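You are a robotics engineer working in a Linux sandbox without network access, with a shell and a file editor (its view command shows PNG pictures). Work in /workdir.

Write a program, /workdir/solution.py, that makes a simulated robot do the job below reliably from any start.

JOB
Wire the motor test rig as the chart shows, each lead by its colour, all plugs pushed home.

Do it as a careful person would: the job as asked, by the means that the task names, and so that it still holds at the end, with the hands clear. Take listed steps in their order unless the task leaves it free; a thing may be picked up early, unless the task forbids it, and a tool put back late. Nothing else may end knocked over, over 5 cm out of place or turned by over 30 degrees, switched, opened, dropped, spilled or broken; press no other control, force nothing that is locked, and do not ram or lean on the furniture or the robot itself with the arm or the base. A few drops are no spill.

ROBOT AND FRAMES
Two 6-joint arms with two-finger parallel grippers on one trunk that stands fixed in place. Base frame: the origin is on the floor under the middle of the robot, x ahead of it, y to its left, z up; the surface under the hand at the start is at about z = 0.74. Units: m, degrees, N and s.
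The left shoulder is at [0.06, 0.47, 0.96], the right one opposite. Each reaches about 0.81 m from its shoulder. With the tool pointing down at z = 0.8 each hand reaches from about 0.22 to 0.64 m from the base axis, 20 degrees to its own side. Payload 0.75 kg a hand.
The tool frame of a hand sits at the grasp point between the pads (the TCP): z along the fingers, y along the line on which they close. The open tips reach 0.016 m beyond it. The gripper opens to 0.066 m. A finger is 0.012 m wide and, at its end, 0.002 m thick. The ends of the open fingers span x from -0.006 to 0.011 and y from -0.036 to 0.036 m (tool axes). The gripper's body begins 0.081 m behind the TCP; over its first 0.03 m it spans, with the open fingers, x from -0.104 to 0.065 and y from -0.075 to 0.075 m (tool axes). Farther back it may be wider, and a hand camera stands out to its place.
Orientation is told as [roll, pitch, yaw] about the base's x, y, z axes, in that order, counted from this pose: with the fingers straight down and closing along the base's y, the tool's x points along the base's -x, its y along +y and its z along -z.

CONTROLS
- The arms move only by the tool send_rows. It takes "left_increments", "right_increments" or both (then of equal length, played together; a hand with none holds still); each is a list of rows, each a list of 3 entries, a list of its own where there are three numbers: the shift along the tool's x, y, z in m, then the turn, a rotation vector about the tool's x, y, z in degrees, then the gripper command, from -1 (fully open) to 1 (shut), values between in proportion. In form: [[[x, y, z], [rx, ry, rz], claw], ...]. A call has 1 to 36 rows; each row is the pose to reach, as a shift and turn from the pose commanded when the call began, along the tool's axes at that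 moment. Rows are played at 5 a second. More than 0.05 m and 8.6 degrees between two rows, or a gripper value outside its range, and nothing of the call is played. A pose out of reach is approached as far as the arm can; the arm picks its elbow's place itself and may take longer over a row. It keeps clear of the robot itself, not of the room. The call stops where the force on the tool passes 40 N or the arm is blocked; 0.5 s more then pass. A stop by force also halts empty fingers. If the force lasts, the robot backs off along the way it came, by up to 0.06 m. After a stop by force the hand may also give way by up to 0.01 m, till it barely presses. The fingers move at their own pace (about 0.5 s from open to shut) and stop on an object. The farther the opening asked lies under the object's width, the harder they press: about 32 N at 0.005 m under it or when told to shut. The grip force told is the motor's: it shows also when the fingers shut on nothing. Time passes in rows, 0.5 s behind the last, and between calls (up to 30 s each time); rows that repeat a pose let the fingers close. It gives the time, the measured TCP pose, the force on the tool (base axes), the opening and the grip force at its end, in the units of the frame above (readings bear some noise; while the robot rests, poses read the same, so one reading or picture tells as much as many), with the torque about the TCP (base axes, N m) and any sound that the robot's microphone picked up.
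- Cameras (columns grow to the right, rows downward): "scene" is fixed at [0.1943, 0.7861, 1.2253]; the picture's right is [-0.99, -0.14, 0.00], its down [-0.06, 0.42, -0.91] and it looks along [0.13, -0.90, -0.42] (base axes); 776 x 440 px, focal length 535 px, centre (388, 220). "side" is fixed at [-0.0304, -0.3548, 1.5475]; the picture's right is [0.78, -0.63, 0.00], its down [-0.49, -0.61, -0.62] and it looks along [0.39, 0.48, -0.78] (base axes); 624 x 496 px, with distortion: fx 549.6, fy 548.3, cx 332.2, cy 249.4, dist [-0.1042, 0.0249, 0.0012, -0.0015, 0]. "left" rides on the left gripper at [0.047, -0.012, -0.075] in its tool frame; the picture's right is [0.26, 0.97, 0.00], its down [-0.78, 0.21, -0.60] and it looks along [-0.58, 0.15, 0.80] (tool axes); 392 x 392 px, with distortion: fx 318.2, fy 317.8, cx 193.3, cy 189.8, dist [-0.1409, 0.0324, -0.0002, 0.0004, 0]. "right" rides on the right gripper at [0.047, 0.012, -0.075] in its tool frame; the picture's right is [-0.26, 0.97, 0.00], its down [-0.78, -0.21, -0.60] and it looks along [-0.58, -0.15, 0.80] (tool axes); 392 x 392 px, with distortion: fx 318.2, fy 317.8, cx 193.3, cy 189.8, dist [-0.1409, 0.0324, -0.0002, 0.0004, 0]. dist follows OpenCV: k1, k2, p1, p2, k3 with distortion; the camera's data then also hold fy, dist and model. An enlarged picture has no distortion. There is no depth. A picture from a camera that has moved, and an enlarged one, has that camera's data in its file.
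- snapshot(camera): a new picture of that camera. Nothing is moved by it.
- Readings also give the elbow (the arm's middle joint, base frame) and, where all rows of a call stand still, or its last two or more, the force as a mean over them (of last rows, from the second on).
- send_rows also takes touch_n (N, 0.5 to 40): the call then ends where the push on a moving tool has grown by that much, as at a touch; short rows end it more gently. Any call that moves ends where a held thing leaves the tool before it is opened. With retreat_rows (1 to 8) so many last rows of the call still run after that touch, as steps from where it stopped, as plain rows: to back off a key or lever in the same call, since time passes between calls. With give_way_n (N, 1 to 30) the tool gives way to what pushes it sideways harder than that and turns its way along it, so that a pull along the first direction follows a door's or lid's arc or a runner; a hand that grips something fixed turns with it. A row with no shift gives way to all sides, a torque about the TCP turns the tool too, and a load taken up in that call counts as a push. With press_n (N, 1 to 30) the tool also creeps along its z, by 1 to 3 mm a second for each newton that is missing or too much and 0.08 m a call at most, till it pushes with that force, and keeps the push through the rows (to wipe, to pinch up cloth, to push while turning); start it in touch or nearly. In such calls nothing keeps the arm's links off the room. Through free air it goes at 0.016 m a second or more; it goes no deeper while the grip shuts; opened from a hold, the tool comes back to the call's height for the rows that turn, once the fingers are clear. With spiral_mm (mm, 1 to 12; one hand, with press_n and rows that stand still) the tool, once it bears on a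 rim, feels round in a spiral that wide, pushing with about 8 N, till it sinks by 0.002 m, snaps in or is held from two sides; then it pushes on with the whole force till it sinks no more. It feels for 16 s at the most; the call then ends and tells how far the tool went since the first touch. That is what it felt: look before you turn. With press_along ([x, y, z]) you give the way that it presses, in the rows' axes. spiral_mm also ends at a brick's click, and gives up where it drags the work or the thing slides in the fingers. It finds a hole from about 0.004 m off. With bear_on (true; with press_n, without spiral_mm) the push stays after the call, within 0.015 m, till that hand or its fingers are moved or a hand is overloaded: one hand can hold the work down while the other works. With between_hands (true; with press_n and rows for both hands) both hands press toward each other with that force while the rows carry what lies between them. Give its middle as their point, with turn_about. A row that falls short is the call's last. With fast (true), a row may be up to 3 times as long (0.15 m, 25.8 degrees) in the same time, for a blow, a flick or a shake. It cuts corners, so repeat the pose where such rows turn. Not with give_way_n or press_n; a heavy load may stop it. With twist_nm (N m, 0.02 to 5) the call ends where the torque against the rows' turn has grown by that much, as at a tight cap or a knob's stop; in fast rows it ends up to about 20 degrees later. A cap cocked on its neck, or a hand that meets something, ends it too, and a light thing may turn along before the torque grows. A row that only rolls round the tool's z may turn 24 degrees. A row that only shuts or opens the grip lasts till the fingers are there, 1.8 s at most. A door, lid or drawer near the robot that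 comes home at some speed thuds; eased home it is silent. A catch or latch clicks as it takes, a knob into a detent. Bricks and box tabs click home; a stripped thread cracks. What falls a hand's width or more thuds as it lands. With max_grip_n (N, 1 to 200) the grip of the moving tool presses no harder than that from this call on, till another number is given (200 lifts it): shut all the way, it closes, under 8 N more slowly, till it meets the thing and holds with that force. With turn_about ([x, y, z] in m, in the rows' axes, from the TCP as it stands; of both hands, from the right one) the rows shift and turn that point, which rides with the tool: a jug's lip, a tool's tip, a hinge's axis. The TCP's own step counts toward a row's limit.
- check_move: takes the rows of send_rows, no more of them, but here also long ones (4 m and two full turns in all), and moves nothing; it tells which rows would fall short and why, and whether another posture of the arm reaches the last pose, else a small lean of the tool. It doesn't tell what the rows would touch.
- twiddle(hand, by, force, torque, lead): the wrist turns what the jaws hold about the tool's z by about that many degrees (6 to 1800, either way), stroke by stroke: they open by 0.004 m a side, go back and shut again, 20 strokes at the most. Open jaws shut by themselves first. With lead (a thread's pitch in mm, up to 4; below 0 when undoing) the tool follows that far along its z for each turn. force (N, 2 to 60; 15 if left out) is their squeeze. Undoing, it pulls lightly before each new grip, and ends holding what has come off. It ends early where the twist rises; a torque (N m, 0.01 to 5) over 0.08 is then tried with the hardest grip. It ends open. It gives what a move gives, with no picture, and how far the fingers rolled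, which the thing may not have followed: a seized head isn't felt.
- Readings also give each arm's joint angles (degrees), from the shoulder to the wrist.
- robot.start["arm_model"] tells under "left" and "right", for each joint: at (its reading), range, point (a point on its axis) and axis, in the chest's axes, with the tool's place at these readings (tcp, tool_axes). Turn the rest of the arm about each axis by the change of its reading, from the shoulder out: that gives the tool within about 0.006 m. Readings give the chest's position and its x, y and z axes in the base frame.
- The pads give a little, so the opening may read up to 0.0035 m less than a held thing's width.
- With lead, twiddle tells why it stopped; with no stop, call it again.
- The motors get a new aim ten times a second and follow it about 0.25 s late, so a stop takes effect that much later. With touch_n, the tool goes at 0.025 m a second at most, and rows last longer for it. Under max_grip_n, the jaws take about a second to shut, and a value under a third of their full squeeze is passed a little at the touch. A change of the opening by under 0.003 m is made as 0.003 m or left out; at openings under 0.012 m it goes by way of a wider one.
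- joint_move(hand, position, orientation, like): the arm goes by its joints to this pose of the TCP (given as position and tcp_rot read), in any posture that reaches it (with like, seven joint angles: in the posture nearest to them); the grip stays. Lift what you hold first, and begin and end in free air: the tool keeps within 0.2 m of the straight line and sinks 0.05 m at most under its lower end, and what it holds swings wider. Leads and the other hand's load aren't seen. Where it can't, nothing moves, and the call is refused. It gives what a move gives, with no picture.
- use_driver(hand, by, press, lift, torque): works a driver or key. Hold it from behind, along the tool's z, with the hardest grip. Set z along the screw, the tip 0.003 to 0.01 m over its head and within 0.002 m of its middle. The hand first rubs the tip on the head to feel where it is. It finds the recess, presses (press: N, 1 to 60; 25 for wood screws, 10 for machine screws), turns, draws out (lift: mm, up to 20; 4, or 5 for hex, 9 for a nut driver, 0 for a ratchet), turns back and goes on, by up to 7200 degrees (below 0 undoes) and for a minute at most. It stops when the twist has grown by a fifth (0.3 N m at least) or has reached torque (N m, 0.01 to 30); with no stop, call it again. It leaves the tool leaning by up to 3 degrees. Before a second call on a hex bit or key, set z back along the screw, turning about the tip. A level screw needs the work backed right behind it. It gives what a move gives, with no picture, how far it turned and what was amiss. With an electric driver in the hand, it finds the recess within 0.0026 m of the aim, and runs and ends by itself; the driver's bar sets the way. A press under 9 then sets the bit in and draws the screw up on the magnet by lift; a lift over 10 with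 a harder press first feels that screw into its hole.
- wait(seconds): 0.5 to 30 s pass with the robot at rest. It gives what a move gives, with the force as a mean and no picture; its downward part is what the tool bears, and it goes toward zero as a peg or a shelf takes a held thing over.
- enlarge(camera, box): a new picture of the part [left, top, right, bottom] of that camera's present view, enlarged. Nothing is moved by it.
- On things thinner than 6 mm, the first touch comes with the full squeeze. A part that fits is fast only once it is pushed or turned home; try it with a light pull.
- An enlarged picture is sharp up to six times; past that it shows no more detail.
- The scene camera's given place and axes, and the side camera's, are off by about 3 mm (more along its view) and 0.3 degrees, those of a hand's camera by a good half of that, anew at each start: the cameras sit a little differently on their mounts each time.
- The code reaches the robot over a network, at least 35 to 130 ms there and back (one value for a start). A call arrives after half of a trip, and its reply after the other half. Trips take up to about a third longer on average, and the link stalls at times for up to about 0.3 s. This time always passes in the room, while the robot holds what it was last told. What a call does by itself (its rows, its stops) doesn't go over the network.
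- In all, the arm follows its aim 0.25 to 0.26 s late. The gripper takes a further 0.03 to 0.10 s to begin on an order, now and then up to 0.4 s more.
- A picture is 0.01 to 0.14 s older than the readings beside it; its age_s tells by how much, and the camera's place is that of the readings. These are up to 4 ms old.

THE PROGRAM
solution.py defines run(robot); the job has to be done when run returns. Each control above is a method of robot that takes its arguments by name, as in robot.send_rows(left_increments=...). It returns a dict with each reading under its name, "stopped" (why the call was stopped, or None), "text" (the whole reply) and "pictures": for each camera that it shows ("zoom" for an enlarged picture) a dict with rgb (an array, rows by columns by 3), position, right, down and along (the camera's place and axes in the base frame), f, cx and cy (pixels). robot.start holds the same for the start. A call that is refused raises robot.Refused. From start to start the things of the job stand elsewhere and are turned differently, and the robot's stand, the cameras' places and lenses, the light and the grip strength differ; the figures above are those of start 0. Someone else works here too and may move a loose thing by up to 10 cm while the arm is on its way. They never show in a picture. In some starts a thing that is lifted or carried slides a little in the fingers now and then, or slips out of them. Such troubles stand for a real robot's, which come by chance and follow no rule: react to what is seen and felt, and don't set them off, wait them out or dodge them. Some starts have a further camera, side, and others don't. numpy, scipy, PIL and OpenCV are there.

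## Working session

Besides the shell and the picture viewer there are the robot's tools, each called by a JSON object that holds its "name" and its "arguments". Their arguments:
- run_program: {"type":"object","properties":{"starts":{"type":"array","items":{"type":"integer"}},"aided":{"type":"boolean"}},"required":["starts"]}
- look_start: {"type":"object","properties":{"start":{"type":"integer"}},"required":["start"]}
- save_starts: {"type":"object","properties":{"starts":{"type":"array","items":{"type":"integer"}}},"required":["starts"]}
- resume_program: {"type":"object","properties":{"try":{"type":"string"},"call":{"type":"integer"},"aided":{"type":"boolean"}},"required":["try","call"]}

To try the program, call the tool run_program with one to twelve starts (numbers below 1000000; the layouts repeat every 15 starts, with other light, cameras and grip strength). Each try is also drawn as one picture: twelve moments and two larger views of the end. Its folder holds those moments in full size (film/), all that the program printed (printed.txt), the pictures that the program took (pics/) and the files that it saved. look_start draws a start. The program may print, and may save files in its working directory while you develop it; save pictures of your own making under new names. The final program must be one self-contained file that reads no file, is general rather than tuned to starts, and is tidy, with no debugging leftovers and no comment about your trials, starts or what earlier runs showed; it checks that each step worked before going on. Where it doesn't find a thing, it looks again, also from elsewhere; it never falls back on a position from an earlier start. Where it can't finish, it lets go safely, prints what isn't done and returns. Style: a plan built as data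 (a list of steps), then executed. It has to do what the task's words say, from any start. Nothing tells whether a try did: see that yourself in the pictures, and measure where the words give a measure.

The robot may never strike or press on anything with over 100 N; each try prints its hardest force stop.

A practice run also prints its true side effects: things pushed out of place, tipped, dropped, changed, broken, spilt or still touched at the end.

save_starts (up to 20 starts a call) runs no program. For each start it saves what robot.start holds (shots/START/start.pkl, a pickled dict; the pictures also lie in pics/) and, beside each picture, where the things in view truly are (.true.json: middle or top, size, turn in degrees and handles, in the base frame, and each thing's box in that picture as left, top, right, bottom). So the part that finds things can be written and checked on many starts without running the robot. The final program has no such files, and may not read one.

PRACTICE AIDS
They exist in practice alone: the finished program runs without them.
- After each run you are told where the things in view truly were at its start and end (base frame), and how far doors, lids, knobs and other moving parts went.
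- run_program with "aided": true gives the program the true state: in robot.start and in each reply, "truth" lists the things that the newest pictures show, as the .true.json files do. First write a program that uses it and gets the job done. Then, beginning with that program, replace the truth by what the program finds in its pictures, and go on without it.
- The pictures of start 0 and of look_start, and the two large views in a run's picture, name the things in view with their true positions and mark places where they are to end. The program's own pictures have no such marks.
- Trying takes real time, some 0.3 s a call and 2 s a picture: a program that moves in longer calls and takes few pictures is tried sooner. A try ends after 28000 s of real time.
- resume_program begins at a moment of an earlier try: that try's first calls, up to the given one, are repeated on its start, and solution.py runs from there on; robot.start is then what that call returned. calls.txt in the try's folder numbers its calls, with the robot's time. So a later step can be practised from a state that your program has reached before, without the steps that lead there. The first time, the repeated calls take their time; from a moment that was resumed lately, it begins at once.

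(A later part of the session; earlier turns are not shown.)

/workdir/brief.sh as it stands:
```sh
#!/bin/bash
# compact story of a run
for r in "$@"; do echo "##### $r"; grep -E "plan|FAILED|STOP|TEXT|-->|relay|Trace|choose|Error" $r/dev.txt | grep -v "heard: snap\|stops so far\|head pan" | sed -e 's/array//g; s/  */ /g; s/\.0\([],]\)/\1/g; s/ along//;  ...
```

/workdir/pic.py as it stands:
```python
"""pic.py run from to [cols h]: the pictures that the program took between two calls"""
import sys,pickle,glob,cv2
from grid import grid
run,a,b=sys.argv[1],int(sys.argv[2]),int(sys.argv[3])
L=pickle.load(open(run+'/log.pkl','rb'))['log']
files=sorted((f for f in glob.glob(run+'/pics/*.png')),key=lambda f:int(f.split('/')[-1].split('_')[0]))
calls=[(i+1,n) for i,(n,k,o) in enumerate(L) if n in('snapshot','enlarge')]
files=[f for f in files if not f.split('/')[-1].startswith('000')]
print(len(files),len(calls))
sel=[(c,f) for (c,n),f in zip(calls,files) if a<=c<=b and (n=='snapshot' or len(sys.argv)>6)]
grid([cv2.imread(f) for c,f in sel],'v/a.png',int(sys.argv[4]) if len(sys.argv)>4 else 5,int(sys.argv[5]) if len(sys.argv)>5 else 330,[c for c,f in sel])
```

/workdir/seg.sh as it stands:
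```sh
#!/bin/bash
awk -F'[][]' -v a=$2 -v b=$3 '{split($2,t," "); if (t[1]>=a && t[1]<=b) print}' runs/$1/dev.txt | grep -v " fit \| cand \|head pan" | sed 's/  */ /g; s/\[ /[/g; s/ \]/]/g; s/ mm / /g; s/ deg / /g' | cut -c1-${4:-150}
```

View /workdir/runs/030_start172/film.png

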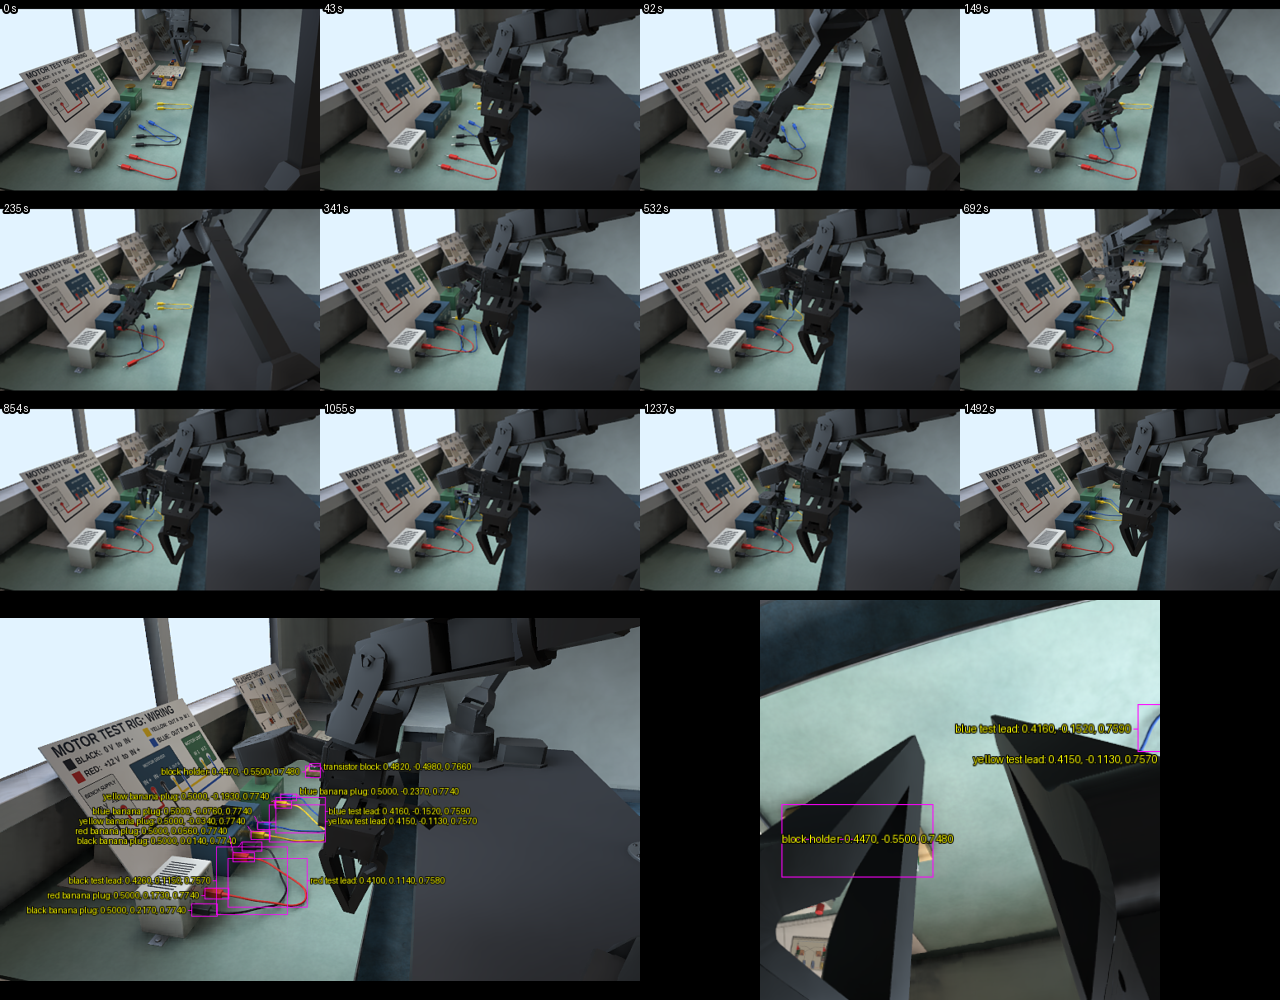

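```bash
cd /workdir && ls runs/030_start160/pics | tail -20; ls runs/030_start172/pics | wc -l; ls runs/030_start172/pics | head -5; cat grid.py; cat src/z_dev.py
```

```text
507_right.json
507_right.png
508_zoom.json
508_zoom.png
512_left.json
512_left.png
513_zoom.json
513_zoom.png
516_left.json
516_left.png
517_zoom.json
517_zoom.png
533_left.json
533_left.png
534_zoom.json
534_zoom.png
536_left.json
536_left.png
537_zoom.json
537_zoom.png
558
000_left.json
000_left.png
000_right.json
000_right.png
000_scene.json
import sys, numpy as np, cv2
def grid(ims,out,cols=3,h=392,names=None):
    t=[]
    for i,im in enumerate(ims):
        im=cv2.resize(im,(int(im.shape[1]*h/im.shape[0]),h),interpolation=cv2.INTER_AREA if im.shape[0]>h else cv2.INTER_CUBIC).copy()
        if names: cv2.putText(im,str(names[i]),(3,16),0,0.55,(255,0,255),2)
        t.append(im)
    rows=[np.hstack(t[i:i+cols]) for i in range(0,len(t),cols)]
    W=max(r.shape[1] for r in rows)
    cv2.imwrite(out,np.vstack([np.pad(r,((0,0),(0,W-r.shape[1]),(0,0))) for r in rows]))
if __name__=='__main__':
    out,cols,h=sys.argv[1],int(sys.argv[2]),int(sys.argv[3]); f=sys.argv[4:]
    grid([cv2.imread(a) for a in f],out,cols,h,[a.split('/')[-1][:-4] for a in f])


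# ======== development hooks (not part of the final program)
import os, pickle, sys, time, traceback
np.set_printoptions(precision=4, suppress=True, linewidth=170)
_LOG = []
_T = {"t": 0.0, "calls": 0}
def log(*a):
    with open("dev.txt", "a") as f:
        print("[%3d %5.0fs]" % (_T["calls"], _T["t"]), *a, file=f)
def mm(v): return np.round(np.asarray(v) * 1e3, 1)
def six(v): return "%s mm %s deg" % (mm(v[:3]), np.round(np.degrees(v[3:]), 1))
class _Spy:
    def __init__(self, robot): self._r = robot; self.start = robot.start; self.truth = robot.start.get("truth"); self.Refused = robot.Refused
    def __getattr__(self, name):
        def call(**k):
            o = getattr(self._r, name)(**k)
            _T["calls"] += 1; _T["t"] = o.get("time") or _T["t"]
            if o.get("truth"): self.truth = _T["truth"] = o["truth"]
            _LOG.append((name, k, {a: b for a, b in o.items() if a not in ("pictures", "text")}))
            if o.get("stopped"): log("STOP", o["stopped"])
            extra = [l for l in o["text"].split("\n") if not l.startswith(("time", "left_", "right_", "chest", "taken", "left joints", "right joints", "stops so far", "head ")) and "f, cx and cy" not in l and l != o.get("stopped")]
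            if extra: log("TEXT", extra)
            return o
        return call
def truth_plugs(colour=None):
    t = _T.get("truth") or []
    t = t["things"] if isinstance(t, dict) else t
    return [inv(_T["bench"].rig) @ level(*a["centre"], (a["yaw"] + 90) * DEG) @ level(-0.003, 0, 0) for a in t
            if "banana" in a["name"] and (colour is None or a["name"].startswith(colour))]
def truth_gap(pose, colour=None):
    T = truth_plugs(colour)
    if not T: return ""
    g = min((gap(t, pose) for t in T), key=lambda g: norm(g[:3]))
    return "TRUE%s %.0f" % (np.round(g[:3] * 1e3).astype(int), g[5] / DEG)
def save_top(top):
    os.makedirs("tops", exist_ok=True)
    cls = sum(top.maps[c][..., None] * np.array(k) for c, k in dict(red=(0, 0, 255), yellow=(0, 255, 255), blue=(255, 80, 0), black=(255, 255, 255)).items()).clip(0, 255).astype(np.uint8)
    cls[sum(l.seen for l in top.layers) == 0] = 60
    cv2.imwrite("tops/%03d.png" % _T["calls"], np.ascontiguousarray(cls.transpose(1, 0, 2)[::-1, ::-1]))
    v, cam, solids = top.layers[-1].sighting
    pickle.dump(dict(view={k: x for k, x in vars(v).items() if k != "tones"}, camera=cam, solids=[(s.points, p) for s, p in solids], n=len(top.layers),
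                     truth={c: truth_plugs(c) for c in CHART}, filled=set(_T["bench"].filled), rig=_T["bench"].rig), open("tops/%03d.pkl" % _T["calls"], "wb"))
_fit = fit
_N = [0]
def overlay(view, shapes, poses, screens=(), margin=0.001):
    im = cv2.resize(view.rgb[..., ::-1], None, fx=2, fy=2, interpolation=cv2.INTER_CUBIC)
    for shape, pose in zip(shapes, poses):
        p, _ = view.outline(shape, pose, 5)
        if len(p):
            p = carried(pose, p); uv = view.project(p); h = hidden(p, screens, margin)
            for u, hh in zip(uv[view.shows(uv)], h[view.shows(uv)]):
                cv2.circle(im, tuple(np.round(u * 2 + .5).astype(int)), 1, (0, 255, 0) if hh else (255, 0, 255), -1)
    return im
_best_fit = best_fit
def best_fit(view, shapes, poses_of, mean, covariance, screens, tries):
    r = _best_fit(view, shapes, poses_of, mean, covariance, screens, tries)
    if sys._getframe(2).f_code.co_name == "plugs": return r
    _N[0] += 1
    kind = "box" if len(shapes) > 5 else "plug"
    os.makedirs("fits", exist_ok=True)
    name = "fits/%03d_%03d_%s" % (_T["calls"], _N[0], kind)
    cv2.imwrite(name + ".jpg", overlay(view, shapes, poses_of(r.state), screens, 0.0008), [cv2.IMWRITE_JPEG_QUALITY, 70])
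    log("   fit", name[5:], "%.2f of %d" % (share_found(r), r.counts.sum()), ("%s/%s" % (r.support.astype(int), r.counts.astype(int))) if kind == "plug" else "")
    return r
_run = run
def run(robot):
    try:
        _run(_Spy(robot))
    except Exception:
        log(traceback.format_exc()); print(traceback.format_exc()[-600:])
    finally:
        pickle.dump(dict(start={a: b for a, b in robot.start.items()}, log=_LOG), open("log.pkl", "wb"))
```

```bash
cd /workdir && cp v/solution_030_dev.py solution.py && python3 grid.py v/a.png 4 300 $(ls runs/030_start160/pics/*zoom.png | tail -12)
```

```text
(no output)
```

{"name": "run_program", "arguments": {"starts": [172,163,166]}}

```text
start 172: the program ran to its end; ended at 1425 s after 785 calls; force stops 0; side effects: none; picture: runs/031_start172/film.png
truly, at the start (base frame, m): black test lead middle [0.327, 0.051, 0.743]; black banana plug middle [0.411, 0.103, 0.746], turned -74.0 degrees; black banana plug middle [0.425, 0.052, 0.746], turned -73.0 degrees; red test lead middle [0.319, 0.209, 0.743]; red banana plug middle [0.417, 0.223, 0.746], turned -98.0 degrees; red banana plug middle [0.41, 0.171, 0.746], turned -98.0 degrees; yellow test lead middle [0.317, -0.251, 0.743]; yellow banana plug middle [0.402, -0.2, 0.746], turned -75.0 degrees; yellow banana plug middle [0.416, -0.25, 0.746], turned -75.0 degrees; blue test lead middle [0.343, 0.013, 0.744]; blue banana plug middle [0.439, -0.016, 0.746], turned -123.0 degrees; blue banana plug middle [0.409, -0.059, 0.746], turned -120.0 degrees
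truly, at the end (base frame, m): black test lead middle [0.428, 0.109, 0.757]; black banana plug middle [0.5, 0.217, 0.774], turned -89.0 degrees; black banana plug middle [0.5, 0.014, 0.774], turned -90.0 degrees; red test lead middle [0.41, 0.115, 0.758]; red banana plug middle [0.5, 0.173, 0.774], turned -90.0 degrees; red banana plug middle [0.5, 0.056, 0.774], turned -90.0 degrees; yellow test lead middle [0.416, -0.112, 0.756]; yellow banana plug middle [0.5, -0.034, 0.774], turned -90.0 degrees; yellow banana plug middle [0.5, -0.193, 0.774], turned -90.0 degrees; blue test lead middle [0.422, -0.145, 0.758]; blue banana plug middle [0.5, -0.076, 0.774], turned -90.0 degrees; blue banana plug middle [0.5, -0.237, 0.774], turned -90.0 degrees; transistor block middle [0.482, -0.498, 0.766], turned -90.0 degrees; block holder middle [0.447, -0.55, 0.748], turned -90.0 degrees
Step connect blue: the fingers closed on too little.
Step connect blue: the fingers closed on too little.
Step connect blue: the fingers closed on too little.
Step connect blue: the fingers closed on too little.
Step connect blue: the fingers closed on too little.
Step connect blue: the fingers closed on too little.
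Step connect blue: the fingers closed on too little.
Step connect blue: the fingers closed on too little.
Step connect blue: the fingers closed on too little.
Step connect blue: the fingers closed on too little.
Step connect blue: the fingers closed on too little.
Step connect blue: the fingers closed on too little.
Step connect blue: the left hand is held up.

start 163: the program ran to its end; ended at 1091 s after 606 calls; force stops 0; side effects: none; picture: runs/031_start163/film.png
truly, at the start (base frame, m): black test lead middle [0.265, 0.052, 0.744]; black banana plug middle [0.358, 0.017, 0.746], turned -125.0 degrees; black banana plug middle [0.326, -0.025, 0.746], turned -125.0 degrees; red test lead middle [0.267, 0.117, 0.744]; red banana plug middle [0.345, 0.181, 0.746], turned -63.0 degrees; red banana plug middle [0.361, 0.133, 0.746], turned -64.0 degrees; yellow test lead middle [0.318, -0.362, 0.743]; yellow banana plug middle [0.384, -0.288, 0.746], turned -57.0 degrees; yellow banana plug middle [0.412, -0.331, 0.746], turned -57.0 degrees; blue test lead middle [0.333, 0.03, 0.743]; blue banana plug middle [0.428, 0.001, 0.746], turned -123.0 degrees; blue banana plug middle [0.4, -0.042, 0.746], turned -123.0 degrees; blue resistor block middle [0.362, -0.548, 0.765], turned -90.0 degrees; transistor block middle [0.432, -0.548, 0.766], turned -90.0 degrees; wiring chart middle [0.646, -0.089, 0.873], turned -89.0 degrees; capacitor block middle [0.362, -0.6, 0.766], turned -90.0 degrees
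truly, at the end (base frame, m): black test lead middle [0.374, 0.064, 0.765]; black banana plug middle [0.45, 0.167, 0.774], turned -90.0 degrees; black banana plug middle [0.45, -0.036, 0.774], turned -90.0 degrees; red test lead middle [0.36, 0.064, 0.758]; red banana plug middle [0.45, 0.123, 0.774], turned -90.0 degrees; red banana plug middle [0.45, 0.006, 0.774], turned -90.0 degrees; yellow test lead middle [0.365, -0.163, 0.758]; yellow banana plug middle [0.45, -0.084, 0.774], turned -90.0 degrees; yellow banana plug middle [0.45, -0.243, 0.774], turned -90.0 degrees; blue test lead middle [0.365, -0.207, 0.761]; blue banana plug middle [0.45, -0.126, 0.774], turned -90.0 degrees; blue banana plug middle [0.45, -0.287, 0.774], turned -90.0 degrees; blue resistor block middle [0.362, -0.548, 0.765], turned -90.0 degrees; capacitor block middle [0.362, -0.6, 0.766], turned -90.0 degrees; transistor block middle [0.432, -0.548, 0.766], turned -90.0 degrees; block holder middle [0.397, -0.6, 0.748], turned -90.0 degrees
Step connect black: the black plug is not where it was seen.
Step connect black: the black plug lies the other way round.
Step connect black: the black plug lies the other way round.

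start 166: the program ran to its end; ended at 1055 s after 646 calls; force stops 0; side effects: none; picture: runs/031_start166/film.png
truly, at the start (base frame, m): black test lead middle [0.334, 0.249, 0.743]; black banana plug middle [0.432, 0.256, 0.746], turned -101.0 degrees; black banana plug middle [0.422, 0.205, 0.746], turned -101.0 degrees; red test lead middle [0.318, 0.399, 0.743]; red banana plug middle [0.416, 0.386, 0.746], turned -113.0 degrees; red banana plug middle [0.395, 0.338, 0.746], turned -113.0 degrees; yellow test lead middle [0.242, -0.057, 0.743]; yellow banana plug middle [0.317, 0.007, 0.746], turned -65.0 degrees; yellow banana plug middle [0.339, -0.04, 0.746], turned -65.0 degrees; blue test lead middle [0.252, 0.11, 0.743]; blue banana plug middle [0.344, 0.147, 0.746], turned -84.0 degrees; blue banana plug middle [0.349, 0.095, 0.746], turned -84.0 degrees; wiring chart middle [0.645, 0.065, 0.873], turned -89.0 degrees; blue resistor block middle [0.362, -0.348, 0.765], turned -90.0 degrees
truly, at the end (base frame, m): black test lead middle [0.374, 0.264, 0.765]; black banana plug middle [0.45, 0.367, 0.774], turned -90.0 degrees; black banana plug middle [0.45, 0.164, 0.774], turned -90.0 degrees; red test lead middle [0.361, 0.257, 0.76]; red banana plug middle [0.45, 0.323, 0.774], turned -90.0 degrees; red banana plug middle [0.449, 0.206, 0.774], turned -90.0 degrees; yellow test lead middle [0.367, 0.027, 0.757]; yellow banana plug middle [0.45, 0.116, 0.774], turned -90.0 degrees; yellow banana plug middle [0.45, -0.043, 0.774], turned -90.0 degrees; blue test lead middle [0.368, 0.004, 0.759]; blue banana plug middle [0.45, 0.074, 0.774], turned -90.0 degrees; blue banana plug middle [0.45, -0.087, 0.774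], turned -90.0 degrees; capacitor block middle [0.362, -0.4, 0.766], turned -90.0 degrees; blue resistor block middle [0.362, -0.348, 0.765], turned -90.0 degrees; lamp block middle [0.362, -0.452, 0.768], turned -90.0 degrees; block holder middle [0.397, -0.4, 0.748], turned -90.0 degrees
Step connect red: the plug sits badly in the fingers.
Step connect black: the black plug lies where no hand can take it.
Step connect black: the left arm was stopped.
Step connect yellow: the plug sits badly in the fingers.
Step inspect M 1: the plug in M 1 stood out and was pushed again.
Step inspect OUT B: the plug in OUT B stood out and was pushed again.
Step inspect +12 V: the plug in +12 V stood out and was pushed again.
```

View /workdir/v/a.png

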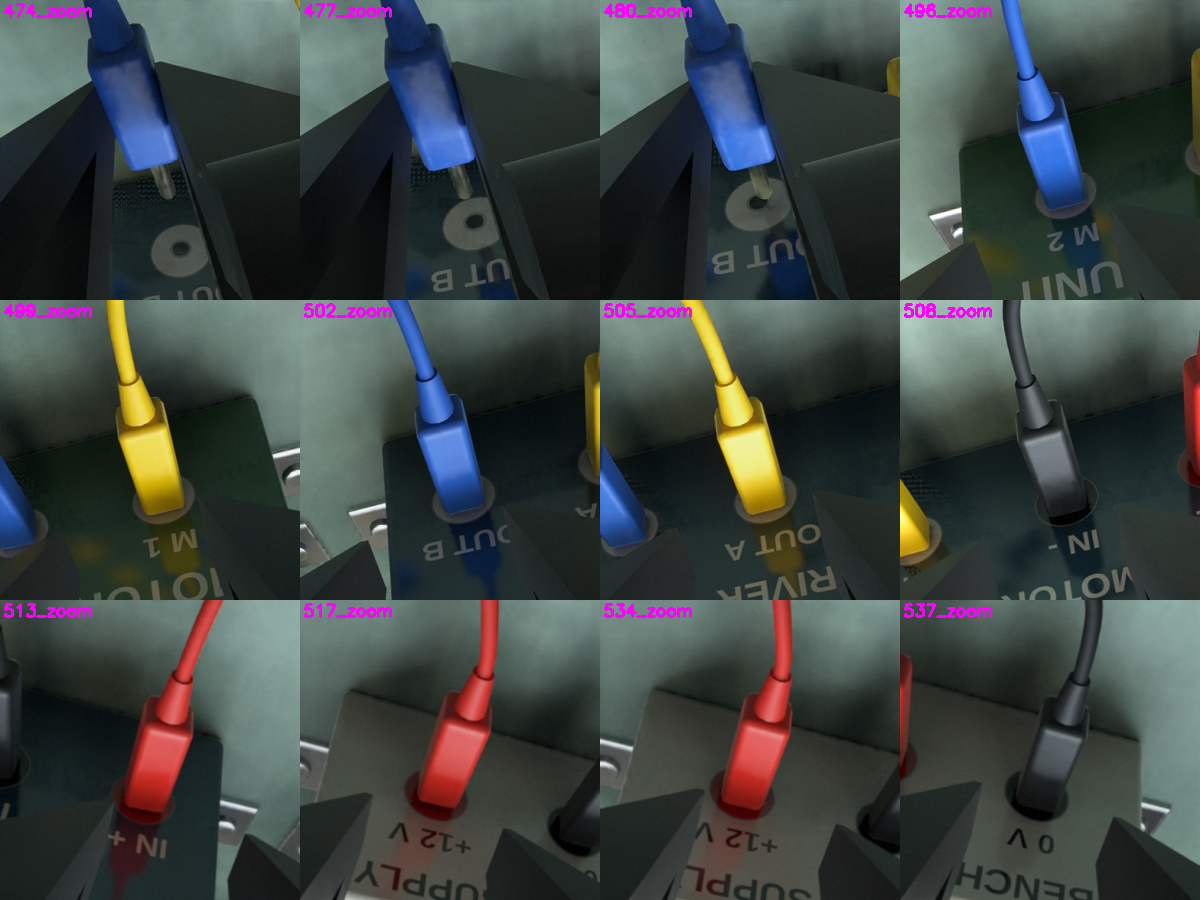

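```bash
cd /workdir && ./brief.sh runs/031_start172 runs/031_start163 runs/031_start166
```

```text
##### runs/031_start172

[ 38] plan black red yellow blue
[ 40] [-104.4 112.9] 17 9.9 left 30 -3
[ 40] [-90. 61.1] 17 5.5 left 30 -3 --> 0 V
[ 77] [-66.3 57.5] -41 -1.8 left 30 -3 [0 0] [-12 0] --> IN -
[116] [-97.6 233.2] -7 6.5 left 25 -3 [0 0] [0 12]
[116] [-105.4 182. ] -7 -14.2 r[16 0 0] left 30 -8 [0 0] [-24 24] --> +12 V
[155] [-104.8 181.5] -8 -20.8 r[21 0 0] left 30 -8 [0 0] [-24 24]
[155] drag [-104.8 181.5] -8 6.0 left 10 -39 [0 0] [-24 24]
[172] [-122.2 170.3] -35 -9.1 r[11.8 0 0] left 20 -3 [0 0] [-12 24] --> IN +
[208] [-111.9 -190.8] 15 5.9 right 25 -3
[208] [ -99. -241.6] 14 5.4 right 15 -3 --> OUT A
[243] [-117.6 -186.5] -65 4.8 right 30 -3 --> M 1
[303] [-82. 2.7] -76 None
[303] [-129.3 -12.8] -69 -11.4 right 10 -3 [0 0] [-12 -12] --> M 2
[350] [-72.6 58.2] 86 -58.0 r[14 0 20] right 20 2 [0 -8] [-60 -12]
[350] drag [-72.6 58.2] 86 -3.6 r[0 0 4] right 10 -123 [0 0] [0 -72]
[358] FAILED connect [blue] the fingers closed on too little
[368] [-73.1 56.9] 89 None
[368] drag [-73.1 56.9] 89 -7.6 r[0 0 7.1] right 25 -122 [0 0] [24 -72]
[377] FAILED connect [blue] the fingers closed on too little
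[388] [-73.1 48.8] 97 None
[388] drag [-73.1 48.8] 97 -4.5 r[0 0 6.5] right 10 -119 [0 0] [0 -60]
[397] FAILED connect [blue] the fingers closed on too little
[441] [-69. 48.9] 93 None
[441] drag [-69. 48.9] 93 -5.7 r[0 0 6.5] right 10 -107 [0 0] [0 -60]
[448] FAILED connect [blue] the fingers closed on too little
[459] [-67.5 59.3] 90 None
[459] drag [-67.5 59.3] 90 -5.5 r[0 0 6.8] right 10 -122 [0 0] [12 -72]
[468] FAILED connect [blue] the fingers closed on too little
[478] [-67.5 55.5] 90 None
[478] drag [-67.5 55.5] 90 -9.9 r[0 0 11.2] right 10 -122 [0 0] [12 -72]
[486] FAILED connect [blue] the fingers closed on too little
[497] [-67.8 56.2] 90 None
[497] drag [-67.8 56.2] 90 -8.5 r[0 0 8] right 25 -122 [0 0] [24 -72]
[505] FAILED connect [blue] the fingers closed on too little
[515] [-68.1 56. ] 91 None
[515] drag [-68.1 56. ] 91 -9.7 r[0 0 7.7] right 20 -121 [0 0] [24 -72]
[523] FAILED connect [blue] the fingers closed on too little
[534] [-66.5 55.5] 85 None
[534] drag [-66.5 55.5] 85 -10.4 r[0 0 10.1] right 5 -122 [0 0] [12 -72]
[542] FAILED connect [blue] the fingers closed on too little
[588] [-67.3 55.6] 90 None
[588] drag [-67.3 55.6] 90 -8.2 r[0 0 6.5] right 10 -122 [0 0] [0 -72]
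[598] FAILED connect [blue] the fingers closed on too little
[608] [-64.1 54.2] 91 None
[608] drag [-64.1 54.2] 91 -13.9 r[0 0 12] right 10 -108 [0 0] [-36 -36]
[619] FAILED connect [blue] the fingers closed on too little
[632] [-62.2 54.4] 85 None
[632] drag [-62.2 54.4] 85 -11.8 r[0 0 8.2] right 5 -108 [0 0] [-36 -60]
[641] FAILED connect [blue] the fingers closed on too little
[653] [-60.6 52.9] 78 None
[653] drag [-60.6 52.9] 78 -10.8 r[0 0 11.2] right 10 -123 [0 0] [12 -72]
[673] [-91.2 4.6] -87 None
[673] [-91.2 4.6] -87 -42.7 r[29.3 0 0.6] left 15 -8 [0 0] [-36 24]
[673] relay to [-160. 4.6 6. ] 45.00000000000001 0.3675035339249284
[694] FAILED connect [blue] the left hand is held up
[702] [-71.9 20.5] 117 None
[702] drag [-71.9 20.5] 117 -0.6 r[0 0 4.6] right 10 -77 [0 0] [-12 -24]
[722] [-96.4 2.5] 131 -15.5 right 10 -3 [0 0] [-12 0] --> OUT B
##### runs/031_start163

[ 36] plan red black yellow blue
[ 42] [-120.4 238.8] 28 10.0 left 30 -3
[ 42] [-104.2 190.9] 26 9.3 left 30 -3 [0 0] [0 12] --> IN +
[ 81] [-116.4 228.1] 65 5.7 r[0.5 0 0] left 30 2 [0 0] [0 12] --> +12 V
[131] [-107.4 78.1] -35 -43.4 r[30 0 9.9] left 20 -3 [-8 -8] [0 -12]
[131] [-138.6 36.2] -35 0.8 r[0.4 0 0] right 25 -3 [0 0] [-12 -12] --> IN -
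[173] [-117.6 72.8] 28 -26.1 r[8.6 0 20] left 15 -3
[173] drag [-117.6 72.8] 28 3.6 right 10 -39 [0 0] [-12 -72]
[190] [-138.8 29.2] 68 None
[190] [-138.8 29.2] 68 4.5 right 25 -3
[190] relay to [-130. 29.2 6. ] -45.00000000000001 0.2646088717411773
[198] FAILED connect [black] the black plug is not where it was seen
[209] [-145.6 39.7] -104 6.1 left 30 -3 [0 0] [24 0] --> 0 V
[214] FAILED connect [black] the black plug lies the other way round
[222] [-145.4 40.2] 74 -16.5 r[0 0 3.3] left 10 -3 [0 0] [-12 -12]
[222] drag [-145.4 40.2] 74 1.3 r[0 0 4] right 10 0 [0 0] [24 -12]
[244] [-121.7 31.2] -107 4.1 left 25 -3 [0 0] [-12 12] --> 0 V
[255] FAILED connect [black] the black plug lies the other way round
[264] [ -81.1 -229.2] 34 -0.7 right 10 -8
[264] [ -52.8 -273.8] 32 -4.4 right 15 -3 [0 0] [-24 0] --> OUT A
[303] [ -88.6 -196.3] -58 6.2 right 30 -3 --> M 1
[353] [-43.3 61.6] -3 -36.7 r[17.8 14 0] right 30 2 [-8 -8] [-36 -12]
[353] [-68.8 -11.8] -12 1.0 r[0 0 0.1] right 25 -8 [0 0] [-48 0] --> M 2
[394] [-124. -49.7] 59 -28.6 r[29.1 0 0] right 20 2 [0 0] [-12 12]
[394] drag [-124. -49.7] 59 3.2 r[0 0 0.5] right 10 -80 [0 0] [-12 48]
[411] [-140.8 -28.4] 80 4.2 right 25 2 --> OUT B
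[509] [-227.8 -8. ] 135 None
[509] [-227.8 -8. ] 135 3.7 right 30 -3
[509] relay to [-160. 202.4 6. ] 45.00000000000001 0.21529578522005327
[533] [-158.2 197.5] 58 0.2 left 15 -3
[533] drag [-158.2 197.5] 58 6.0 left -10 -39 [0 0] [24 12]
[545] [-137.2 204.8] 56 7.5 left 30 -3 --> 0 V
##### runs/031_start166

[ 37] plan red black yellow blue
[ 43] [-49.4 248.3] -21 -0.7 left 15 -3 [0 0] [-24 12]
[ 43] [-69.4 200. ] -23 0.7 left 10 -3 --> IN +
[ 62] FAILED connect [red] the plug sits badly in the fingers
[ 74] [-55.3 226.1] -26 -0.6 left 15 -3 [0 0] [-24 12]
[ 74] [-70.3 199.5] -21 1.2 left 10 -8 --> IN +
[112] [-57.2 211.1] 38 3.1 left 20 -3 [0 0] [-24 0] --> +12 V
[182] [-33.2 116.6] -11 1.0 left 15 -3 [0 0] [-48 0]
[182] [-44.7 66.3] -9 -34.3 r[19.6 14 0] left 20 -3 [0 8] [-36 24] --> 0 V
[262] [-28.3 52.5] -37 None
[262] drag [-28.3 52.5] -37 None
[262] FAILED connect [black] the black plug lies where no hand can take it
[271] [-28.4 52.5] -36 None
[271] drag [-28.4 52.5] -36 -6.4 r[0 0 5.1] left 10 -95 [0 0] [-36 12]
[283] STOP stopped in row 15 left hand: the arm was blocked; the commanded pose is now the measured one
[283] FAILED connect [black] the left arm was stopped
[300] [-38.3 72.8] -38 -26.2 r[15.8 0 0] left 20 -8 [8 8] [-36 36]
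[300] drag [-38.3 72.8] -38 -1.3 r[0 0 5.2] left 10 -67 [0 0] [-36 12]
[323] [-68.8 84.4] -31 -18.1 r[10 0 0] left 15 -8 [0 0] [-12 24] --> IN -
[357] [-148. -133.4] 25 5.5 left 15 -3
[357] [-126.1 -181.4] 24 8.9 right 30 -3 --> OUT A
[374] FAILED connect [yellow] the plug sits badly in the fingers
[382] [-145.6 -132.3] 23 5.9 left 20 -3
[382] [-123.7 -175.4] 18 9.0 right 30 -3 --> OUT A
[435] [-122.3 -159.3] -60 -3.8 right 15 -3 --> M 1
[479] [-122.2 6.4] 5 9.5 left 30 -3
[479] [-116.9 -45.4] 6 -8.5 right 30 -8 [0 0] [-36 0] --> OUT B
[521] [-32. -72.] 20 -25.1 r[15.2 0 0] right 35 -8 [0 -16] [-48 -24]
[521] drag [-32. -72.] 20 3.5 r[0 0 1.5] left 10 -53 [0 0] [-36 -24]
[533] [ -44. -104.9] 2 0.4 right 30 -3 [0 0] [-36 0] --> M 2
[588] FAILED inspect [M 1] the plug in M 1 stood out and was pushed again
[609] FAILED inspect [OUT B] the plug in OUT B stood out and was pushed again
[638] FAILED inspect [+12 V] the plug in +12 V stood out and was pushed again
```

```bash
cd /workdir && python3 pic.py runs/031_start172 340 380 4 300 z && ./seg.sh 031_start172 349 378 170
```

```text
241 241
[349 566s] go right [-144. -1.8 170.] miss [-1.6 4.9 4.1] [0.8 0.1 -0.4] [56. 47. 47. 0. 88. 56.] [-3.3 -5. -1.1]
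[350 566s] choose [-72.6 58.2] 86 ('-58.0 r[14.0, 0.0, 20.0] right tilt 20 along 2', [0.0, -8.0], [-60.0, -12.0])
[350 566s] choose drag [-72.6 58.2] 86 ('-3.6 r[0.0, 0.0, 4.0] right tilt 10 along -123', [0.0, 0.0], [0.0, -72.0])
[351 576s] go right [-88.6 -74. 77.2] miss [1.9 -2. 2.9] [0.2 -0.3 -0.2] [46. 40. 79. 4. 52. -35.] [1.2 0.5 1.2]
[353 579s] go right [-86.4 -63.9 31.1] miss [2.1 5. 4.4] [0.6 -0.5 0.1] [46. 46. 78. 4. 48. -35.] [-1.4 -2.7 1.5]
[354 581s] go right [-86.4 -63.9 31.1] miss [1.9 -0.3 0.8] [0.1 -0.5 -0.1] [47. 46. 77. 5. 48. -35.] [-2.9 -3.5 1.5]
[356 584s] go right [-86.4 -63.9 18.1] miss [0.5 -1. -0.4] [-0. 0.1 -0.5] [47. 47. 77. 4. 46. -35.] [-3. -1.5 4.4]
[357 585s] width 0.0
[358 586s] FAILED connect ['blue'] the fingers closed on too little
[360 590s] go right [-86.4 -73.6 77.3] miss [0.3 1.5 5.6] [0.8 -0.5 -0.1] [46. 40. 79. 4. 52. -35.] [2.4 2.4 -1.2]
[361 595s] === connect blue ['OUT B']
[362 599s] go left [-170. 58.2 170.] miss [-4.6 -6.1 2.] [-0.7 0.3 -0.1] [52. 37. 64. 10. 85. 52.] [-3. 4.3 -0.5]
[364 602s] go left [-190. 126.9 170.] miss [-0.7 2.2 4.4] [-0.6 -0.6 -0.2] [50. 25. 85. 10. 76. 48.] [1.4 -3.4 -0.4]
[367 609s] go right [-132. -3.1 170.] miss [-2.7 4. 2.3] [0.7 -0.5 0.2] [54. 52. 38. 3. 95. 55.] [-3.3 -5. -1.2]
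[368 609s] choose [-73.1 56.9] 89 None
[368 609s] choose [-73.1 56.9] 89 None
[368 609s] choose drag [-73.1 56.9] 89 ('-7.6 r[0.0, 0.0, 7.1] right tilt 25 along -122', [0.0, 0.0], [24.0, -72.0])
[369 617s] go right [-90.5 -94.2 73.2] miss [-1. -3. 7.3] [0.1 -0.5 -0.1] [41. 34. 96. 25. 32. -57.] [0.3 -0.1 0.7]
[370 618s] go right [-90.5 -94.2 73.2] miss [1.1 1. 5.5] [0.5 -0.2 -0.3] [41. 33. 97. 25. 32. -57.] [2.8 2.6 -1.5]
[372 622s] go right [-85. -69.4 31.8] miss [-0.5 4.2 -9.7] [-0.3 0.2 0.7] [42. 39. 93. 26. 30. -56.] [-1.8 -1.6 0.4]
[373 623s] go right [-85. -69.4 31.8] miss [0.5 0.2 -0.6] [-0.1 0.2 0.1] [43. 40. 92. 26. 29. -56.] [-2.2 -2. 1.3]
[375 625s] go right [-85. -69.4 18.8] miss [0.1 -0.3 -1.1] [-0.3 0. 0.] [43. 42. 91. 28. 28. -59.] [-1.8 -1. 1.2]
[376 626s] width 0.0
[377 628s] FAILED connect ['blue'] the fingers closed on too little
```

View /workdir/v/a.png

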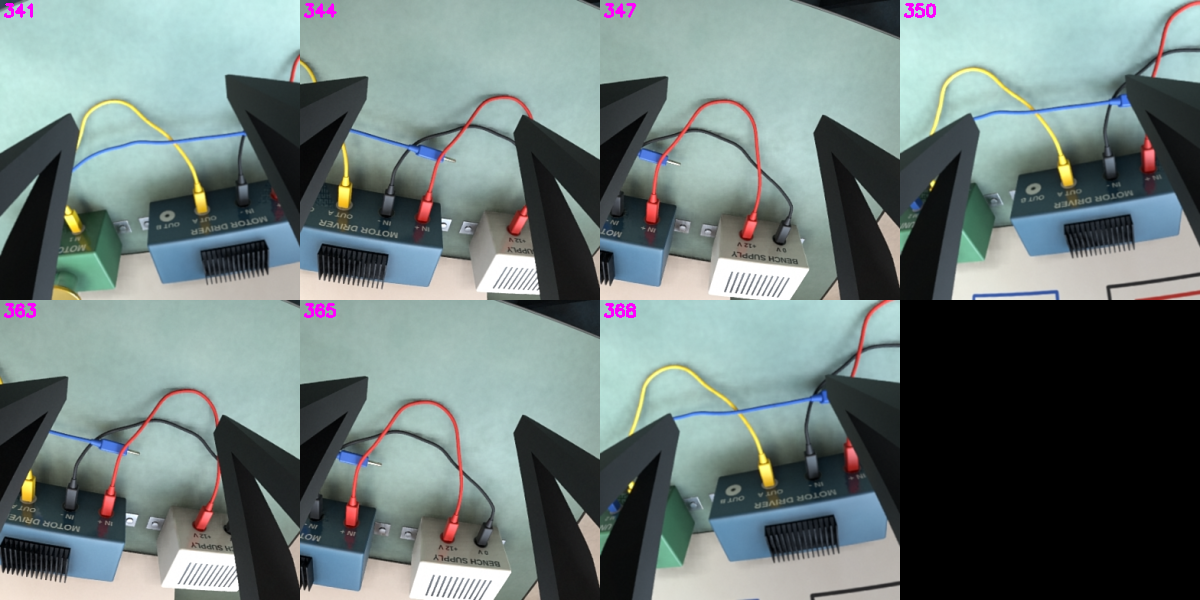

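```bash
cd /workdir && ./seg.sh 031_start166 44 62 170; echo; ./seg.sh 031_start166 357 374 170; echo;  ./seg.sh 031_start166 271 284 170
```

```text
[44 73s] go left [-81.8 205.2 79.2] miss [-1. 1.8 -0.6] [-0. -0. -0.4] [21. 12. 127. 2. 33. -3.] [0.1 -1.1 0.9]
[46 73s] flat 0.79 propped 0.89 [0.1 0.1 -0.9] [-1.4 -1.1 -0.3] deg
[46 73s] lying 0.79 [-0. 0.1 -0.5] [0. 0. -0.2] z 5.5 
[48 78s] go left [-72.2 201.3 32.6] miss [1. -0.5 0.7] [0.2 0. -0.] [20. 21. 126. 3. 25. -5.] [-1.2 -0.7 1.]
[51 79s] lying 0.88 [0.4 -0.1 0.3] [0. 0. -0.1] z 5.8 
[52 81s] go left [-71.8 201.2 20.] miss [-1.7 -1.1 -1.3] [-0.3 0. -0.2] [20. 23. 126. 2. 23. -4.] [-1.9 0.2 1.2]
[53 82s] width 0.0109
[54 83s] go left [-69. 201.8 25.5] miss [0.8 0.5 -0.4] [0.1 -0.3 0.3] [20. 22. 125. 2. 24. -5.] [0.5 -0.3 -1.6]
[55 86s] go left [-69. 201.8 51.5] miss [-0.9 0. -1.2] [-0. 0.1 0.] [20. 18. 125. 1. 29. -4.] [0.5 0.9 -1.7]
[56 86s] held 0.85 [-1.4 0.1 -1.2] [0.1 -2.6 1.3] 
[57 95s] go left [-57.9 65.9 48.7] miss [0.4 -3.8 1.7] [-0.5 0.1 -0.1] [38. 30. 104. -6. 43. 41.] [-2. 0.9 0.2]
[59 95s] held 0.93 [-0.2 -0.1 0.2] [-0. 0. -0.4] 
[59 95s] tip [-26.6 2.7 -1.4] [0.4 -0. -0.4] True True
[60 97s] go left [-44.8 66. 48.6] miss [-0.4 0.3 0.3] [0.2 0. -0.1] [37. 31. 101. -5. 44. 40.] [-3.3 0.4 0.5]
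[62 97s] held 0.79 [-0.3 -0.1 0.4] [-0.1 0.3 -0.] 
[62 97s] tip [-12.9 -0.5 0.2] [-0.2 0.3 0.1] True True
[62 97s] FAILED connect ['red'] the plug sits badly in the fingers

[357 559s] choose [-148. -133.4] 25 ('5.5 r[0.0, 0.0, 0.0] left tilt 15 along -3', [0.0, 0.0], [0.0, 0.0])
[357 559s] choose [-126.1 -181.4] 24 ('8.9 r[0.0, 0.0, 0.0] right tilt 30 along -3', [0.0, 0.0], [0.0, 0.0])
[357 559s] --> OUT A
[358 565s] go left [-166.2 -141.8 78.4] miss [-1.3 0.2 -1.1] [0.4 0.3 -0.] [68. 45. 68. -15. 70. 98.] [0.8 -0.6 1.]
[360 565s] lying 0.94 [0.2 0.4 -0.1] [0. 0. -0.] z 5.9 
[362 570s] go left [-151.9 -134.9 33.4] miss [2.7 6.3 -2.7] [0.5 0.2 0.5] [67. 50. 68. -16. 65. 98.] [-0.6 -0.2 1.5]
[363 571s] go left [-151.9 -134.9 33.4] miss [2.3 1.3 1.1] [0. 0. 0.4] [66. 50. 69. -16. 65. 98.] [0.9 -3.9 -0.1]
[366 572s] lying 0.94 [0.2 0. 0.4] [0. 0. 0.] z 6.3 
[367 574s] go left [-151.7 -134.9 20.8] miss [-1.2 -2.6 0.7] [-0.2 -0.1 -0.] [66. 51. 70. -16. 63. 99.] [-1.3 0.7 4.8]
[368 576s] width 0.0109
[369 577s] go left [-150.1 -132.6 24.1] miss [0.6 -2.4 3.7] [-0.7 -0.2 -0.2] [66. 51. 70. -16. 64. 99.] [1.6 -3.2 -2.5]
[370 580s] go left [-150.1 -132.6 50.1] miss [0.9 -1.2 3.6] [-0.3 -0.2 -0.5] [66. 48. 69. -15. 66. 98.] [0.6 -0.2 -2.]
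[371 580s] held 0.80 [-1.2 0.2 0.7] [-0.1 -2.1 0.9] 
[372 591s] go left [-59.8 -24.2 46.5] miss [-0.3 1.7 -3.1] [0.7 -0.3 0.2] [49. 37. 90. -12. 47. 55.] [-2. 2.3 0.8]
[374 591s] held 0.62 [-1.3 -0.2 -0.7] [1.2 -20.3 0.4] 
[374 591s] tip [-28.5 -2.1 12.3] [0.5 -20.1 0.3] True True
[374 591s] FAILED connect ['yellow'] the plug sits badly in the fingers

[271 404s] choose [-28.4 52.5] -36 None
[271 404s] choose [-28.4 52.5] -36 None
[271 404s] choose drag [-28.4 52.5] -36 ('-6.4 r[0.0, 0.0, 5.1] left tilt 10 along -95', [0.0, 0.0], [-36.0, 12.0])
[272 411s] go left [-115.2 112.3 77.2] miss [2.8 -2. -0.] [-0. -0.6 0.2] [36. 14. 124. 2. 34. -1.] [0.2 -0.1 1.4]
[274 414s] go left [-106.7 106.2 31.1] miss [0.6 -1.5 2.7] [-0.3 -0.3 -0.] [36. 23. 123. 1. 27. -0.] [-1.2 1.5 0.9]
[275 415s] go left [-106.7 106.2 31.1] miss [-0.5 -0.4 2.2] [-0.1 0.1 -0.1] [36. 23. 122. 1. 26. 0.] [0.9 -0.1 -0.6]
[277 418s] go left [-106.7 106.2 18.1] miss [-2.4 0.9 -1.2] [0.2 0.7 0.4] [36. 25. 123. 0. 24. -0.] [-0.4 1.5 5.8]
[278 419s] width 0.0021
[279 420s] go left [-106.7 101.9 23.3] miss [-0.5 -1.2 0.5] [0.1 -0.2 -0.4] [37. 24. 122. 1. 25. -0.] [1.1 -2.2 -2.1]
[280 424s] go left [-142.7 113.9 22.3] miss [-3. -2.5 2.] [-0.4 0.3 0.1] [39. 21. 130. -2. 20. 4.] [1. -0.8 -0.7]
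[282 427s] go left [-149.9 122.4 79.1] miss [-3.3 0.9 -4.4] [0.6 1. -0.2] [39. 9. 132. -1. 30. 4.] [3.7 -1.3 -1.9]
[283 431s] STOP stopped in row 15 (left hand): the arm was blocked; the commanded pose is now the measured one
[283 431s] FAILED connect ['black'] the left arm was stopped
[284 433s] === connect black ['IN -']
```

```bash
cd /workdir && grep -E "^\[(19[0-9]|2[0-5][0-9]) " runs/031_start163/dev.txt | grep -E "cand|lying|flat|FAILED|choose|held|width" | cut -c1-150; python3 pic.py runs/031_start163 186 256 6 220 z
```

```text
[190   345s] choose  [-138.8   29.2] 68 None
[190   345s] choose  [-138.8   29.2] 68 ('4.5 r[0.0, 0.0, 0.0] right tilt 25 along -3', [0.0, 0.0], [0.0, 0.0])
[193   352s]   lying 0.97 [ 0.9  2.4 -1. ] mm [ 0.  0. -0.] deg z 5.0 
[198   359s]   flat 0.49 propped 0.59 [-0.1  4.3  3.4] mm [10.8 -1.4 -0.1] deg
[198   359s]   lying 0.49 [-2.5  3.   1.9] mm [0.  0.  1.2] deg z 6.9 
[198   359s] FAILED connect ['black'] the black plug is not where it was seen
[203   373s]    cand black [-150.5   31.5] -104 blob 0.93 [0.76] 
[203   373s]    cand black [-162.5   -6. ] -108 blob 0.43 [0.55] 
[203   373s]    cand black [-161.   -34.5] 120 blob 0.41 [0.21] 
[209   384s] choose  [-145.6   39.7] -104 ('6.1 r[0.0, 0.0, 0.0] left tilt 30 along -3', [0.0, 0.0], [24.0, 0.0])
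[214   395s] FAILED connect ['black'] the black plug lies the other way round
[217   406s]    cand black [-147.5   39. ] 72 blob 0.93 [0.8] 
[217   406s]    cand black [-161.   -34.5] 120 blob 0.44 [0.11] 
[217   406s]    cand black [-144.5  -67.5] -68 blob 0.43 [0.33] 
[222   417s] choose  [-145.4   40.2] 74 ('-16.5 r[0.0, 0.0, 3.3] left tilt 10 along -3', [0.0, 0.0], [-12.0, -12.0])
[222   417s] choose drag [-145.4   40.2] 74 ('1.3 r[0.0, 0.0, 4.0] right tilt 10 along 0', [0.0, 0.0], [24.0, -12.0])
[227   442s]   lying 0.85 [ 1.1  2.9 -0.7] mm [0.  0.  0.1] deg z 5.3 
[234   452s]   width 0.0109
[240   464s]    cand black [-126.5   25.5] -108 blob 1.00 [0.73] 
[240   464s]    cand black [-71. -75.] -92 blob 0.44 [0.] 
[240   464s]    cand black [-143.   -16.5] -112 blob 0.44 [0.38] 
[244   470s] choose  [-121.7   31.2] -107 ('4.1 r[0.0, 0.0, 0.0] left tilt 25 along -3', [0.0, 0.0], [-12.0, 12.0])
[249   481s]   flat 0.57 propped 0.72 [ 3.3  0.5 -1. ] mm [ 6.6  1.2 -1.4] deg
[249   481s]   lying 0.72 [-0.5 -3.3  0. ] mm [ 1.3 -0.4 -1.4] deg z 6.0 
[255   489s] FAILED connect ['black'] the black plug lies the other way round
220 220
```

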